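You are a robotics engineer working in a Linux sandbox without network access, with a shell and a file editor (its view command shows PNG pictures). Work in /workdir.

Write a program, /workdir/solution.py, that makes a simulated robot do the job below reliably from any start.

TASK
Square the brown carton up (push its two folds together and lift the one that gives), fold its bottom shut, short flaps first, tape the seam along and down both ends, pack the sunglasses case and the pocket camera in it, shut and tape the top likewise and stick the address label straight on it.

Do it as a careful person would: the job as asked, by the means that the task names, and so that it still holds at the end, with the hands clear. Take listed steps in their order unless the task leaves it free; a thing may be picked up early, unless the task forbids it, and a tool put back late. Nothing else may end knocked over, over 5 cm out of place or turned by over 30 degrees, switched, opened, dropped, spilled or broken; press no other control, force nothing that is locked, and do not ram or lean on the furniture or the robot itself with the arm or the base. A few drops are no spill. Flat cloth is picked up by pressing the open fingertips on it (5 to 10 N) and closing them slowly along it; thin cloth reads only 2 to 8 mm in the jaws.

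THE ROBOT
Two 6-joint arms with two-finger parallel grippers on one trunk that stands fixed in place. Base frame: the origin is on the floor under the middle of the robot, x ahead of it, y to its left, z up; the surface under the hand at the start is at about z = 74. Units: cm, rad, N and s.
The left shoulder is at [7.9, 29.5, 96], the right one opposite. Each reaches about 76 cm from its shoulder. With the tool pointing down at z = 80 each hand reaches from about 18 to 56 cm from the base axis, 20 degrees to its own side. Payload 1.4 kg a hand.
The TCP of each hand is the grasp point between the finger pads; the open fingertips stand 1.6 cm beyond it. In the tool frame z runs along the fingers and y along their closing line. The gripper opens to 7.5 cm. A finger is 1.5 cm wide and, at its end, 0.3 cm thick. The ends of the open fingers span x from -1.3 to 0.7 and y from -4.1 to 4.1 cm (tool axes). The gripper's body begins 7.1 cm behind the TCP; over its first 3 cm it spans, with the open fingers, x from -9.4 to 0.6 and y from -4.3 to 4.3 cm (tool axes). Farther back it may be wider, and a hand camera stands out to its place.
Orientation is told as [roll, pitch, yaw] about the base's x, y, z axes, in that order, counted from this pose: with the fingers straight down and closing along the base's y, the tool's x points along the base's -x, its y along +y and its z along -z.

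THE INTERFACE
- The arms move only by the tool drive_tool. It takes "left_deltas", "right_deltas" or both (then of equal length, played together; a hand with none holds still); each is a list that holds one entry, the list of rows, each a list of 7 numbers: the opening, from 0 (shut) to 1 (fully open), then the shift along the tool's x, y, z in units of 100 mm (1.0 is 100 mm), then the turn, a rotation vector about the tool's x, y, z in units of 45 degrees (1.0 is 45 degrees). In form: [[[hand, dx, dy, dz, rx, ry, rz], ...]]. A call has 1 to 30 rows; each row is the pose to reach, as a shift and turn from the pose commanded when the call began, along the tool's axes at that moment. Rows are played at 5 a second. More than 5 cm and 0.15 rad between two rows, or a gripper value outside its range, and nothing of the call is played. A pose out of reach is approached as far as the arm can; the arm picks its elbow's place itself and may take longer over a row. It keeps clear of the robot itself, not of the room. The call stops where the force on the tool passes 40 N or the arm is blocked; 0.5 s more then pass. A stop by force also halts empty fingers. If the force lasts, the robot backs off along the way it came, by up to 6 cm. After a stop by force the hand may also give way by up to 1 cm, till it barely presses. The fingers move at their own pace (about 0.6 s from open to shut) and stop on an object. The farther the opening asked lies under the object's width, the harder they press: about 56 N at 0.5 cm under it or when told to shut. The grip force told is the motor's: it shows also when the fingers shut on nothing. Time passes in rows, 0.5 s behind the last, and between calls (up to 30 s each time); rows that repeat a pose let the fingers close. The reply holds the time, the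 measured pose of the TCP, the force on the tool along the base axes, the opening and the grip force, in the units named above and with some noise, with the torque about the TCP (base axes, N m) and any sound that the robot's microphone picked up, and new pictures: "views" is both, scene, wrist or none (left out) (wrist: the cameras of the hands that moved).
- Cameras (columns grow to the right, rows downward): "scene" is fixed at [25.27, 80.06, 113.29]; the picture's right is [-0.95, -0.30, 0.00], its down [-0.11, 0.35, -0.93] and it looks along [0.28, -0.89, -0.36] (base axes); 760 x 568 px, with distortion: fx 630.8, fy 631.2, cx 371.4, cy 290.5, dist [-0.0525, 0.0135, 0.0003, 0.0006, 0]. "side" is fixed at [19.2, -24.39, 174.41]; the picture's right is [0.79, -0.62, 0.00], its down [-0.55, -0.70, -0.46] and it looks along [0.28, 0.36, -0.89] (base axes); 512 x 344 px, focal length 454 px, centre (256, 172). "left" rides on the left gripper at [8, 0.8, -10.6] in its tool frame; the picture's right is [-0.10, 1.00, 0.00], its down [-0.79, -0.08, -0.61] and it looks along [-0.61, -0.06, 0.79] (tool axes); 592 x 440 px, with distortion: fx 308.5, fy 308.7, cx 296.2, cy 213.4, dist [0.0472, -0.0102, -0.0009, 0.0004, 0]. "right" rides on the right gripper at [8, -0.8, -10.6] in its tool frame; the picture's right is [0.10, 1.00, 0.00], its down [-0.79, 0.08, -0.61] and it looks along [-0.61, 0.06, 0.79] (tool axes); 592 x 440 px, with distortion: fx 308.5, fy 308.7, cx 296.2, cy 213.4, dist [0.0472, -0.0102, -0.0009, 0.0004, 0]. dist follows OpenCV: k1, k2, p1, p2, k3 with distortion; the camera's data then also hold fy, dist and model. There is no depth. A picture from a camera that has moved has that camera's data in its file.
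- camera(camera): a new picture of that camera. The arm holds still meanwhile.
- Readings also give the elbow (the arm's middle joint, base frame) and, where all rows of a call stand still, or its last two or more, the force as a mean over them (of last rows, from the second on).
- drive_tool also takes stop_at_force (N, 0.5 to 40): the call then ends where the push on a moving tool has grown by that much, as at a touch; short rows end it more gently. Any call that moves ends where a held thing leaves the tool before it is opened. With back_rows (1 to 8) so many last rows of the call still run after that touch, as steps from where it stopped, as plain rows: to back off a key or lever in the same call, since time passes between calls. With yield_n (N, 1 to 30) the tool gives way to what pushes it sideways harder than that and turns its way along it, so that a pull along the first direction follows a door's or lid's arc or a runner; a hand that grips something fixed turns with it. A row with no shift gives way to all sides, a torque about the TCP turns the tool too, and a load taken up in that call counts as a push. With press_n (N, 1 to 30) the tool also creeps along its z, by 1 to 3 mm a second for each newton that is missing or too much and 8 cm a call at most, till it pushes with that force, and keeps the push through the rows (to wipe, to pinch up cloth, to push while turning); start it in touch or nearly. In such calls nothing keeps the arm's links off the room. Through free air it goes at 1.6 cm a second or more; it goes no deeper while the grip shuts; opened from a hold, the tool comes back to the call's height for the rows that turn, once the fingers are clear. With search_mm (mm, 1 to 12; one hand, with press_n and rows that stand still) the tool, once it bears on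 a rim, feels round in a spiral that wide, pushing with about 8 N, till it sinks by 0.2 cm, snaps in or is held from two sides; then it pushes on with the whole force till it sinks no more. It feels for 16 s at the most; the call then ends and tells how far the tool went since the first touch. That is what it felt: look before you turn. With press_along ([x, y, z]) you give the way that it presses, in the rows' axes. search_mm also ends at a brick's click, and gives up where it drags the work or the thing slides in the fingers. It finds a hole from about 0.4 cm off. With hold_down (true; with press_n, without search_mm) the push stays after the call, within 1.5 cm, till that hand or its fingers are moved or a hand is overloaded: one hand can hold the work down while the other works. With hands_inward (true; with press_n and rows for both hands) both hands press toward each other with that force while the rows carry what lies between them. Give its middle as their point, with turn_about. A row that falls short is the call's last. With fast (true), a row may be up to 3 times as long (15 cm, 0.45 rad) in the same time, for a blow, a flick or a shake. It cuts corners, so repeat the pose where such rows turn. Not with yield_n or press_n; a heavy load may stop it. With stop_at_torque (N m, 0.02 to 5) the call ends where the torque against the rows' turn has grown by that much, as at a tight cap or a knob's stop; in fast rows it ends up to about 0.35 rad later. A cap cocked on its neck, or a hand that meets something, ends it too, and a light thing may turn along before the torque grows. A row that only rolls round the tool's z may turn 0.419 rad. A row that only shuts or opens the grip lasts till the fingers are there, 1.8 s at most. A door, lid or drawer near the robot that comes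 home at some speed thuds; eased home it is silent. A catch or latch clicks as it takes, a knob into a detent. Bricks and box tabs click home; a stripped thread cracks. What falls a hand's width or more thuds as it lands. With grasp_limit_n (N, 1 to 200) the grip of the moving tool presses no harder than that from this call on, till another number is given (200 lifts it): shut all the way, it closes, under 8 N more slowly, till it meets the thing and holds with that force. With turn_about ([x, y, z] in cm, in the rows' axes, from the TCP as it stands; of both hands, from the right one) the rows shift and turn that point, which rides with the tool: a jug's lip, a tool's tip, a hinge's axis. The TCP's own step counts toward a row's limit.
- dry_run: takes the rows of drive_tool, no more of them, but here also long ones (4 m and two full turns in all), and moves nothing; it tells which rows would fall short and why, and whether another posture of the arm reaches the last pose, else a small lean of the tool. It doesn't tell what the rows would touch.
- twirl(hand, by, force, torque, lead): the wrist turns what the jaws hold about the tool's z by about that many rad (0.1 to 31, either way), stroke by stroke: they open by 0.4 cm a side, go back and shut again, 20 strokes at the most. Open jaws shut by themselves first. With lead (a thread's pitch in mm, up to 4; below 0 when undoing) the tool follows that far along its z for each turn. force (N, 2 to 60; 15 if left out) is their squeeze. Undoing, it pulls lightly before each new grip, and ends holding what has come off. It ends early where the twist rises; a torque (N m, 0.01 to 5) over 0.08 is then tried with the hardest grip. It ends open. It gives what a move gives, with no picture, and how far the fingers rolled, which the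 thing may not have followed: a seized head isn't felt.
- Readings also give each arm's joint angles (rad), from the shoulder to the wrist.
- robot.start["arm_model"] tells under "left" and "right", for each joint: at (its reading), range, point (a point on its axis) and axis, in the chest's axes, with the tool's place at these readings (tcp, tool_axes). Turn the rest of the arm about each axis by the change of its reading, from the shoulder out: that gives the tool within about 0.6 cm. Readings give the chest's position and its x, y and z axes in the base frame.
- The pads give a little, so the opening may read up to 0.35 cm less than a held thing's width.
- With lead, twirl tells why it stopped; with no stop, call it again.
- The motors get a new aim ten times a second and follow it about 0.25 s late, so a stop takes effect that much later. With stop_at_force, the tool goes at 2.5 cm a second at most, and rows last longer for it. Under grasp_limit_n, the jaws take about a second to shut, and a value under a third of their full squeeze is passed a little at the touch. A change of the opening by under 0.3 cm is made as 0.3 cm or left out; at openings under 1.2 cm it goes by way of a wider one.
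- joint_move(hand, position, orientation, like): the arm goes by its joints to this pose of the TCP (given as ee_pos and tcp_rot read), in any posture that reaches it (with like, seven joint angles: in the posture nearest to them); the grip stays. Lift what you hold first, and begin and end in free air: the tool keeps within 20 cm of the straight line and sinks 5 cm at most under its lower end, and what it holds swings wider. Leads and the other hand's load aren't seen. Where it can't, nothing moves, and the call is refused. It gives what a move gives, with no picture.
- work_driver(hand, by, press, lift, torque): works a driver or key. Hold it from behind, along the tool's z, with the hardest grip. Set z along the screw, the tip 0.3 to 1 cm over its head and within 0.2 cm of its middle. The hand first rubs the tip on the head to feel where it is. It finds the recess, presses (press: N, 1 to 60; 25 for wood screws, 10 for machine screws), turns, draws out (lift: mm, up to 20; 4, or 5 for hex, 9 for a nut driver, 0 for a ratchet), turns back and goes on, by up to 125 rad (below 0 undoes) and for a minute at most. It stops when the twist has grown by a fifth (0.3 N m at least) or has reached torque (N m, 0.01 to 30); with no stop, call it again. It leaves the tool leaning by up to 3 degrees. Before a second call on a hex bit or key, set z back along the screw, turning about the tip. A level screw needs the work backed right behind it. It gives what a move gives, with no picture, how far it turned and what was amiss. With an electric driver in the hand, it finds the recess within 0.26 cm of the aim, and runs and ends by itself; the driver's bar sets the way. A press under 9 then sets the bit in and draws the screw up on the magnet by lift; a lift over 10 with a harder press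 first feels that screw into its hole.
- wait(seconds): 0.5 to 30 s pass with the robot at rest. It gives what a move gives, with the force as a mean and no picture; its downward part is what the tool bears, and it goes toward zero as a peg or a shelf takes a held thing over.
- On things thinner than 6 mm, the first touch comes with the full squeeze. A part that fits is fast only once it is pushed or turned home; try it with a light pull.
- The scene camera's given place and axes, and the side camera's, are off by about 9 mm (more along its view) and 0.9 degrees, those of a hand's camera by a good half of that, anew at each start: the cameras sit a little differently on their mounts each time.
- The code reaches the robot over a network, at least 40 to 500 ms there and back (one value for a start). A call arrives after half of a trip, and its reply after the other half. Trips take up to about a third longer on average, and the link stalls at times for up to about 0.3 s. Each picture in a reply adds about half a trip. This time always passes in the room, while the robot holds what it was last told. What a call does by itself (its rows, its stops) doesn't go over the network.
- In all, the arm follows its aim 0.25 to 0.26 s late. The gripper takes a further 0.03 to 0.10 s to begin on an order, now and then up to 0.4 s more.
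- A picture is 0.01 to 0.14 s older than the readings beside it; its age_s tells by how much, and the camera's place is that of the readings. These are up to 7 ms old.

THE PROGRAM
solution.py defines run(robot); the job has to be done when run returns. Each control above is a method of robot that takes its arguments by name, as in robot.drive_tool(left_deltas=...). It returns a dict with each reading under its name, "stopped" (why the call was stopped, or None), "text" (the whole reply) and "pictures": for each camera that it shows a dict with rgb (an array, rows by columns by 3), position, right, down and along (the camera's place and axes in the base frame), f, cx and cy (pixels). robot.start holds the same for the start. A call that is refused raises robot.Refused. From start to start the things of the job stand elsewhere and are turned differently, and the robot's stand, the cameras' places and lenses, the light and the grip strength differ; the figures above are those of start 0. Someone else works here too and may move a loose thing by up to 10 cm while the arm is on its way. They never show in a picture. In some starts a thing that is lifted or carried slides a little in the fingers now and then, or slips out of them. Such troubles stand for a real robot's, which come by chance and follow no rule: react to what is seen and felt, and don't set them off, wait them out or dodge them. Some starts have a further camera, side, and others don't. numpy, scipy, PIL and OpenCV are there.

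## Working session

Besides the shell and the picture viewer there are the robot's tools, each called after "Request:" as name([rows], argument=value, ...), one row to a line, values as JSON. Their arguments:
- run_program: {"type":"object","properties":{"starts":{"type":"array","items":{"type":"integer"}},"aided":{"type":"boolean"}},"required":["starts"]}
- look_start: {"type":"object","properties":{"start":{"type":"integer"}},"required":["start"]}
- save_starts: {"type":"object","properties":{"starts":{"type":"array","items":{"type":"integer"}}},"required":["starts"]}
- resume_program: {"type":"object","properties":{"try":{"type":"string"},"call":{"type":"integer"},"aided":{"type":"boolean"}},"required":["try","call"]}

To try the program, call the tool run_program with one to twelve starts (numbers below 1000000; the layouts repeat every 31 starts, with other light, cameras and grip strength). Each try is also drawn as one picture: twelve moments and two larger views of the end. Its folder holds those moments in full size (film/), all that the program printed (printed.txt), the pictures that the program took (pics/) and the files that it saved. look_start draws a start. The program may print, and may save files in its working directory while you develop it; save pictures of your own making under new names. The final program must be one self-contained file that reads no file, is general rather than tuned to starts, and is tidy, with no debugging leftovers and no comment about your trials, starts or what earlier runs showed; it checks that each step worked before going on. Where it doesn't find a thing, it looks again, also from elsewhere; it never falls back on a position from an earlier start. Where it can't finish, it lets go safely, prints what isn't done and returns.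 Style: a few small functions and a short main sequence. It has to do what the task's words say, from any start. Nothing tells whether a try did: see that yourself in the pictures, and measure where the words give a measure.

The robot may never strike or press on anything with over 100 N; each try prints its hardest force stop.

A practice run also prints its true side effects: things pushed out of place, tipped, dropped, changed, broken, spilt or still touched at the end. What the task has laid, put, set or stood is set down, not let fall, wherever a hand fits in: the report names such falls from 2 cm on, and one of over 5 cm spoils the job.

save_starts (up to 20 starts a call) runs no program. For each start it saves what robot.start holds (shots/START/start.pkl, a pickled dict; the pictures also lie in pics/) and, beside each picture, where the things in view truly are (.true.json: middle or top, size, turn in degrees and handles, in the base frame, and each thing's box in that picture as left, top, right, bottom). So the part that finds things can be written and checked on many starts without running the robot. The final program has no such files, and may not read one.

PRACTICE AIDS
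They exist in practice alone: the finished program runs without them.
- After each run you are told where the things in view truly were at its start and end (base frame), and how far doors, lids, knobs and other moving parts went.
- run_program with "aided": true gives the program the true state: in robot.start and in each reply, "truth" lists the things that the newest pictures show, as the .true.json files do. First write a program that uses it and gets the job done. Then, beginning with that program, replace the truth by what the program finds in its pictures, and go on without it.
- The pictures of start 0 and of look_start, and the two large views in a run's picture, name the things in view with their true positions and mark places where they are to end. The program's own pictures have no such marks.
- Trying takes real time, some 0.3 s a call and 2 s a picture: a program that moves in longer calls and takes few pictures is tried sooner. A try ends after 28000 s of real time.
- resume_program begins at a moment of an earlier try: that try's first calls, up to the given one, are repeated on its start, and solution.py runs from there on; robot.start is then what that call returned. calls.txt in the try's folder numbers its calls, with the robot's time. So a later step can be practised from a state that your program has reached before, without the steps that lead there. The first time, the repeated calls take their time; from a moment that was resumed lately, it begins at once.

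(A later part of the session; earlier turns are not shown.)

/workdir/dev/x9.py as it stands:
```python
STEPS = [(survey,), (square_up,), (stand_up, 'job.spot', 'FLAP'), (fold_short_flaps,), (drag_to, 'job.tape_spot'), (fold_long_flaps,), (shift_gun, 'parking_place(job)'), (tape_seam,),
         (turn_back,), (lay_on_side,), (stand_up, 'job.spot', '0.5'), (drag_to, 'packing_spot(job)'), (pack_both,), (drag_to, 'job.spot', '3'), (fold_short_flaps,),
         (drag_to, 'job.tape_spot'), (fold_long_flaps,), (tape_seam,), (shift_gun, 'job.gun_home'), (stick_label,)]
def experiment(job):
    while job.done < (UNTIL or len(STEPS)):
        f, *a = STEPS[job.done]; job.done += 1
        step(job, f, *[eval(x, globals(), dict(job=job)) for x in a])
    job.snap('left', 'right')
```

```bash
cd /workdir && dev/mk x9.py && dev/mock | cut -c1-150
```

```text
calls 486 seconds 828.0
grip_gun l.things 31 4:-0.2@1244 14:-0.2@1244 21:-0.2@1244 0:-0.1@1244 1:-0.1@1244
tape_seam arms 30 0:0.4@1369 3:0.4@1369 5:0.4@1369 14:0.4@1369 17:0.4@1369
pack r.reach 2 0:-5.4@1422 9:2.0@1422
pack r.things 2 0:-0.6@1422 23:-0.3@1422
hold_flaps r.deck 11 1:0.4@1338 2:0.4@1338 6:0.4@1338 9:0.4@1338 15:0.4@1338
stand_up r.deck 8 3:-0.4@1052 5:-0.3@1052 6:-0.3@1052 19:-0.3@1052 28:-0.3@1052
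fold_long_flaps r.reach 1 8:-0.1@1164
push_flaps r.reach 1 8:0.8@1105
hold_beside_seam r.reach 1 8:0.1@1347
tape_seam r.reach 1 8:0.1@1372
square_up l.things 1 25:-0.2@1021
```

Request:
run_program(starts=[14,29], aided=true)

```text
start 14: the program ran to its end; ended at 250 s after 135 calls; force stops 0; side effects: none; picture: runs/065_start14/film.png
truly, at the start (base frame, cm): brown carton middle [51.9, 15.9, 74.2], turned -91.0 degrees; sunglasses case middle [50.3, -18.1, 77.1], turned -93.0 degrees; brown carton inside top [47.4, 16.0, 81.3], turned -91.0 degrees; pocket camera middle [42.0, -17.7, 76.9], turned -93.0 degrees; address label middle [62.1, -18.6, 82.7], turned -93.0 degrees; brown carton front bottom flap middle [43.2, 16.0, 74.2], turned to 0.0 degrees (shut 90.0, open 0.0); brown carton left bottom flap middle [43.7, 19.0, 74.8], turned to 0.0 degrees (shut 90.0, open 0.0); brown carton back bottom flap middle [43.1, 2.0, 75.1], turned to 0.0 degrees (shut 90.0, open 0.0); brown carton right bottom flap middle [43.4, -1.0, 74.4], turned to -0.0 degrees (shut 90.0, open 0.0); brown carton left wall middle [51.9, 18.9, 74.8], turned to 2.0 degrees (shut 90.0, open 0.0); brown carton back wall middle [51.7, 1.9, 75.1], turned to 178.0 degrees (shut 90.0, open 0.0); brown carton right wall middle [51.7, -1.1, 74.4], turned to 2.0 degrees (shut 90.0, open 0.0); brown carton left top flap middle [60.2, 18.8, 74.8], turned to 0.0 degrees (shut 90.0, open 0.0); blue tape gun middle [48.8, 36.2, 78.1], turned -3.0 degrees; brown carton front top flap middle [60.5, 15.8, 74.2], turned to 0.0 degrees (shut 90.0, open 0.0); brown carton back top flap middle [60.3, 1.8, 75.1], turned to 0.0 degrees (shut 90.0, open 0.0)
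truly, at the end (base frame, cm): sunglasses case middle [50.3, -18.1, 77.1], turned -93.0 degrees; brown carton inside top [33.9, 19.0, 81.3], turned -93.0 degrees; pocket camera middle [42.0, -17.7, 76.9], turned -93.0 degrees; address label middle [62.1, -18.6, 82.7], turned -93.0 degrees; brown carton left bottom flap middle [30.2, 22.2, 74.8], turned to 0.0 degrees (shut 90.0, open 0.0); brown carton front bottom flap middle [29.7, 19.2, 74.2], turned to 0.0 degrees (shut 90.0, open 0.0); brown carton back bottom flap middle [29.0, 5.3, 75.1], turned to 0.0 degrees (shut 90.0, open 0.0); brown carton right bottom flap middle [29.2, 2.2, 74.4], turned to -0.0 degrees (shut 90.0, open 0.0); brown carton left wall middle [38.5, 21.8, 74.8], turned to 2.0 degrees (shut 90.0, open 0.0); brown carton back wall middle [37.6, 4.8, 75.1], turned to 178.0 degrees (shut 90.0, open 0.0); brown carton right wall middle [37.5, 1.8, 74.4], turned to 2.0 degrees (shut 90.0, open 0.0); brown carton left top flap middle [46.7, 21.4, 74.8], turned to 0.0 degrees (shut 90.0, open 0.0); brown carton front top flap middle [46.9, 18.4, 74.2], turned to 0.0 degrees (shut 90.0, open 0.0); brown carton back top flap middle [46.2, 4.4, 75.1], turned to 0.0 degrees (shut 90.0, open 0.0); brown carton right top flap middle [45.7, 1.4, 74.4], turned to -0.0 degrees (shut 90.0, open 0.0)
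truly, parts that move: brown carton front bottom flap turns from 90 (shut) to 0 (open) degrees: 0 at the start, 0 to 0 on the way, 0 at the end; brown carton left bottom flap turns from 90 (shut) to 0 (open) degrees: 0 at the start, 0 to 0 on the way, 0 at the end; brown carton back bottom flap turns from 90 (shut) to 0 (open) degrees: 0 at the start, 0 to 0 on the way, 0 at the end; brown carton right bottom flap turns from 90 (shut) to 0 (open) degrees: -0 at the start, -0 to -0 on the way, -0 at the end; brown carton left wall turns from 90 (shut) to 0 (open) degrees: 2 at the start, 2 to 2 on the way, 2 at the end; brown carton back wall turns from 90 (shut) to 0 (open) degrees: 178 at the start, 178 to 178 on the way, 178 at the end; brown carton right wall turns from 90 (shut) to 0 (open) degrees: 2 at the start, 2 to 2 on the way, 2 at the end; brown carton left top flap turns from 90 (shut) to 0 (open) degrees: 0 at the start, 0 to 0 on the way, 0 at the end

start 29: the program ran to its end; ended at 527 s after 282 calls; force stops 0; side effects: parcel gun is still touched; parcel right is still touched; parcel right bottom is still touched; picture: runs/065_start29/film.png
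truly, at the start (base frame, cm): brown carton middle [38.1, 20.6, 74.2], turned -58.0 degrees; sunglasses case middle [37.4, -23.5, 77.1], turned -75.0 degrees; brown carton inside top [34.3, 18.3, 81.3], turned -58.0 degrees; pocket camera middle [29.4, -25.6, 76.9], turned -75.0 degrees; address label middle [48.8, -20.5, 82.7], turned -75.0 degrees; brown carton left bottom flap middle [29.5, 18.9, 74.8], turned to 0.0 degrees (shut 90.0, open 0.0); brown carton front bottom flap middle [30.7, 16.1, 74.2], turned to 0.0 degrees (shut 90.0, open 0.0); lost property board middle [41.8, -22.4, 74.6], turned -75.0 degrees; brown carton back bottom flap middle [38.1, 4.2, 75.1], turned to 0.0 degrees (shut 90.0, open 0.0); brown carton right bottom flap middle [40.0, 1.8, 74.4], turned to -0.0 degrees (shut 90.0, open 0.0); brown carton left wall middle [36.5, 23.2, 74.8], turned to 2.0 degrees (shut 90.0, open 0.0); label feeder middle [51.4, -19.9, 78.9], turned -75.0 degrees; brown carton back wall middle [45.4, 8.7, 75.1], turned to 178.0 degrees (shut 90.0, open 0.0); brown carton right wall middle [47.0, 6.1, 74.4], turned to 2.0 degrees (shut 90.0, open 0.0); brown carton left top flap middle [43.5, 27.5, 74.8], turned to 0.0 degrees (shut 90.0, open 0.0); brown carton front top flap middle [45.4, 25.1, 74.2], turned to 0.0 degrees (shut 90.0, open 0.0)
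truly, at the end (base frame, cm): brown carton middle [45.0, 4.8, 86.1], turned -150.0 degrees; sunglasses case middle [37.4, -23.5, 77.1], turned -75.0 degrees; brown carton inside top [48.5, -1.4, 90.6], turned -150.0 degrees; pocket camera middle [29.4, -25.6, 76.9], turned -75.0 degrees; address label middle [48.9, -20.5, 82.7], turned -75.0 degrees; brown carton right bottom flap middle [42.6, -5.0, 90.8], turned to 90.9 degrees (shut 90.0, open 0.0); brown carton right wall middle [39.4, -6.7, 86.1], turned to 87.2 degrees (shut 90.0, open 0.0); blue tape gun middle [60.9, 7.0, 100.1], turned -157.0 degrees; brown carton back bottom flap middle [50.7, -6.5, 94.3], turned to 29.2 degrees (shut 90.0, open 0.0); brown carton front bottom flap middle [45.0, 4.7, 94.8], turned to 2.3 degrees (shut 90.0, open 0.0); brown carton right top flap middle [39.4, -6.7, 77.9], turned to 0.0 degrees (shut 90.0, open 0.0); brown carton back wall middle [51.6, -8.0, 86.1], turned to 92.8 degrees (shut 90.0, open 0.0); brown carton left bottom flap middle [54.9, 2.4, 88.2], turned to 136.9 degrees (shut 90.0, open 0.0); brown carton left wall middle [57.1, 3.5, 86.1], turned to 87.2 degrees (shut 90.0, open 0.0); brown carton front top flap middle [45.0, 4.8, 77.5], turned to -0.2 degrees (shut 90.0, open 0.0); brown carton back top flap middle [51.5, -7.9, 77.5], turned to 1.6 degrees (shut 90.0, open 0.0)
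truly, parts that move: brown carton left bottom flap turns from 90 (shut) to 0 (open) degrees: 0 at the start, 0 to 147.8 on the way, 136.9 at the end; brown carton front bottom flap turns from 90 (shut) to 0 (open) degrees: 0 at the start, 0 to 17.8 on the way, 2.3 at the end; brown carton back bottom flap turns from 90 (shut) to 0 (open) degrees: 0 at the start, -13.7 to 68.8 on the way, 29.2 at the end; brown carton right bottom flap turns from 90 (shut) to 0 (open) degrees: -0 at the start, -0 to 147.4 on the way, 90.9 at the end; brown carton left wall turns from 90 (shut) to 0 (open) degrees: 2 at the start, 2 to 135 on the way, 87.2 at the end; brown carton back wall turns from 90 (shut) to 0 (open) degrees: 178 at the start, 45 to 178 on the way, 92.8 at the end; brown carton right wall turns from 90 (shut) to 0 (open) degrees: 2 at the start, 2 to 135 on the way, 87.2 at the end; brown carton left top flap turns from 90 (shut) to 0 (open) degrees: 0 at the start, 0 to 5 on the way, 1.1 at the end
```

```bash
cd /workdir && dev/o 150 "" 'seen|==|STOP|Error|Trouble|room|heard' | grep -v calibr
```

```text
# 065_start14
[62] seen tape gun [48.1 36.2] -4 q77 err[-0.7 0. ]-1
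[66] seen tray [54.4 -18.7] -3 q76 err[-0.4 -0.4]0
[67] == survey C[51.9,15.9,74.2]y-91t0 lw=2
[70] seen lying carton [51.8 15.5] -1 [2.] q100 err[0. 0.]-0
[70] room -1.57 0.4 [-14. 3. 0.] 0.6 C[51.9,15.9,74.2]y-91t0 lw=2
[81] seen lying carton [37.6 18.6] -3 [4.] q73 err[-0.5 0.2]-0
[90] seen lying carton [37.7 18.7] -3 [4.] q69 err[-0.5 0.3]-0
[90] room 0.45 0.48 [0. 0. 0.] 1.69 C[38.3,18.8,74.2]y-93t0 lw=2
[99] seen lying carton [37.7 18.7] -3 [4.] q69 err[-0.5 0.3]-0
[99] room 0.45 0.47 [-2. 0. 0.] 3.35 C[38.3,18.8,74.2]y-93t0 lw=2
[108] seen lying carton [37.7 18.7] -3 [4.] q73 err[-0.5 0.3]-0
[108] room 0.45 0.47 [0. 0. 0.] 1.61 C[38.3,18.8,74.2]y-93t0 lw=2
[117] seen lying carton [37.7 18.6] -3 [4.] q78 err[-0.5 0.2]-0
[117] room 0.48 0.48 [0. 0. 0.] 0 C[38.3,18.8,74.2]y-93t0 lw=2
[126] seen lying carton [37.7 18.6] -3 [4.] q71 err[-0.4 0.3]-0
[126] room 0.47 0.48 [-2. 0. 0.] 3.39 C[38.3,18.8,74.2]y-93t0 lw=2
[135] seen lying carton [37.7 18.7] -3 [4.] q71 err[-0.5 0.3]-0
| <run_path>.Trouble: the carton did not open | raise Trouble("the carton did not open") | File "solution.py", line 1027, in square_up | ~^^^^^^^^^ | 
# 065_start29
[62] seen tape gun [42.8 43.5] 1 q65 err[-0.1 -0.3]1
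[66] seen tray [40.4 -23.3] 14 q68 err[-1.3 -1. ]-1
[67] == survey C[38.1,20.6,74.2]y-58t0 lw=2
[70] seen lying carton [37.7 20. ] 31 [2.] q78 err[0. 0.]-1
[70] room -1.01 1 [0. 0. 0.] -30.7 C[38.1,20.6,74.2]y-58t0 lw=2
[81] seen lying carton [38.7 19.2] -2 [2.] q83 err[1. -0.8]-34
[110] seen lying carton [36.7 2.1] -8 [82.] q60 err[0.1 2.2]-0
[113] seen lying carton [36.4 0.7] -8 [88.] q79 err[-0.1 0.8]-0
[114] == square_up C[36.9,0.5,74.2]y-98t0 btf=-1 ltf=1 lw=92
[124] == stand_up C[29.5,1.0,86.1]y-90t90 bbf=-1 btf=-1 ftf=1 ltf=1
[127] seen carton [36.6 0.1] 0 [-3. 1. -1. 5. 0.] q67 err[0.2 -0.3]-0
[140] seen carton [36.9 0.1] 1 [-2. 30. 0. 4. 0.] q66 err[0.2 -0.4]-0
[153] seen carton [36.6 -0.2] 2 [-0. 31. 28. 1. 0.] q76 err[-0.2 -0.3]-1
[171] == fold_short_flaps C[30.1,0.4,86.1]y-87t90 bbf=-1 btf=1 ltf=1 lw=88 rbf=89
[174] seen carton [37. -0.3] 4 [-3. 91. 90. 4. -1.] q67 err[0.1 -0.4]1
[183] == drag_to C[33.6,5.7,86.1]y-131t90 bbf=-1 btf=1 ltf=1 lw=88 rbf=89
[186] seen carton [38.4 -0.1] -42 [-1. 89. 87. 3. -1.] q55 err[-0. -0.3]-1
[189] seen carton [38.5 0.1] -42 [-2. 86. 85. 3. -1.] q53 err[0. -0.1]-1
[192] seen carton [38.6 0.1] -43 [-1. 90. 82. 2. -2.] q70 err[0.2 -0.1]-2
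[211] == fold_long_flaps C[41.8,4.0,86.1]y-151t90 bbf=33 btf=1 fbf=4 lbf=89 ltf=1 lw=87 rbf=89
[214] seen tape gun [42.8 43.5] 0 q66 err[0.3 0.3]0
[226] == shift_gun C[41.8,4.0,86.1]y-151t90 bbf=33 btf=1 fbf=4 lbf=89 ltf=1 lw=87 rbf=89
[229] seen carton [44.9 -3.2] -64 [1. 87. 86. 40. 68.] q49 err[0.1 -0.2]-3
[232] seen carton [44.8 -3.2] -64 [1. 89. 86. 38. 59.] q56 err[0. -0.2]-3
[235] seen carton [43.6 -0.1] -42 [-2. 86. 86. 45. 53.] q52 err[-1.1 2.9]19
[238] seen carton [43.7 -1.6] -76 [5. 87. 86. 53. 54.] q49 err[-1.1 1.4]-15
[241] seen carton [44.7 -3.2] -61 [1. 87. 86. 76. 58.] q75 err[-0.1 -0.2]-0
[245] seen tape gun [37.5 47.3] -56 q41 err[0.4 0.6]-1
[248] seen tape gun [37.6 47.1] -55 q54 err[0.4 0.3]0
[251] seen tape gun [37.5 47.1] -55 q58 err[0.3 0.4]-0
[254] seen tape gun [37.5 47.1] -55 q61 err[0.3 0.4]-0
[267] STOP None ['left hand out of reach, approached as far as the arm can: row 2 (row 2: the arm is stretched; short by 1.6 cm and 0.0 rad)']
[281] STOP None ['left hand out of reach, approached as far as the arm can: row 1 (row 1: the arm is stretched; short by 1.3 cm and 0.0 rad)']
| <run_path>.Trouble: the tape gun did not find the carton's far edge | raise Trouble("the tape gun did not find the carton's far edge") | File "solut
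```

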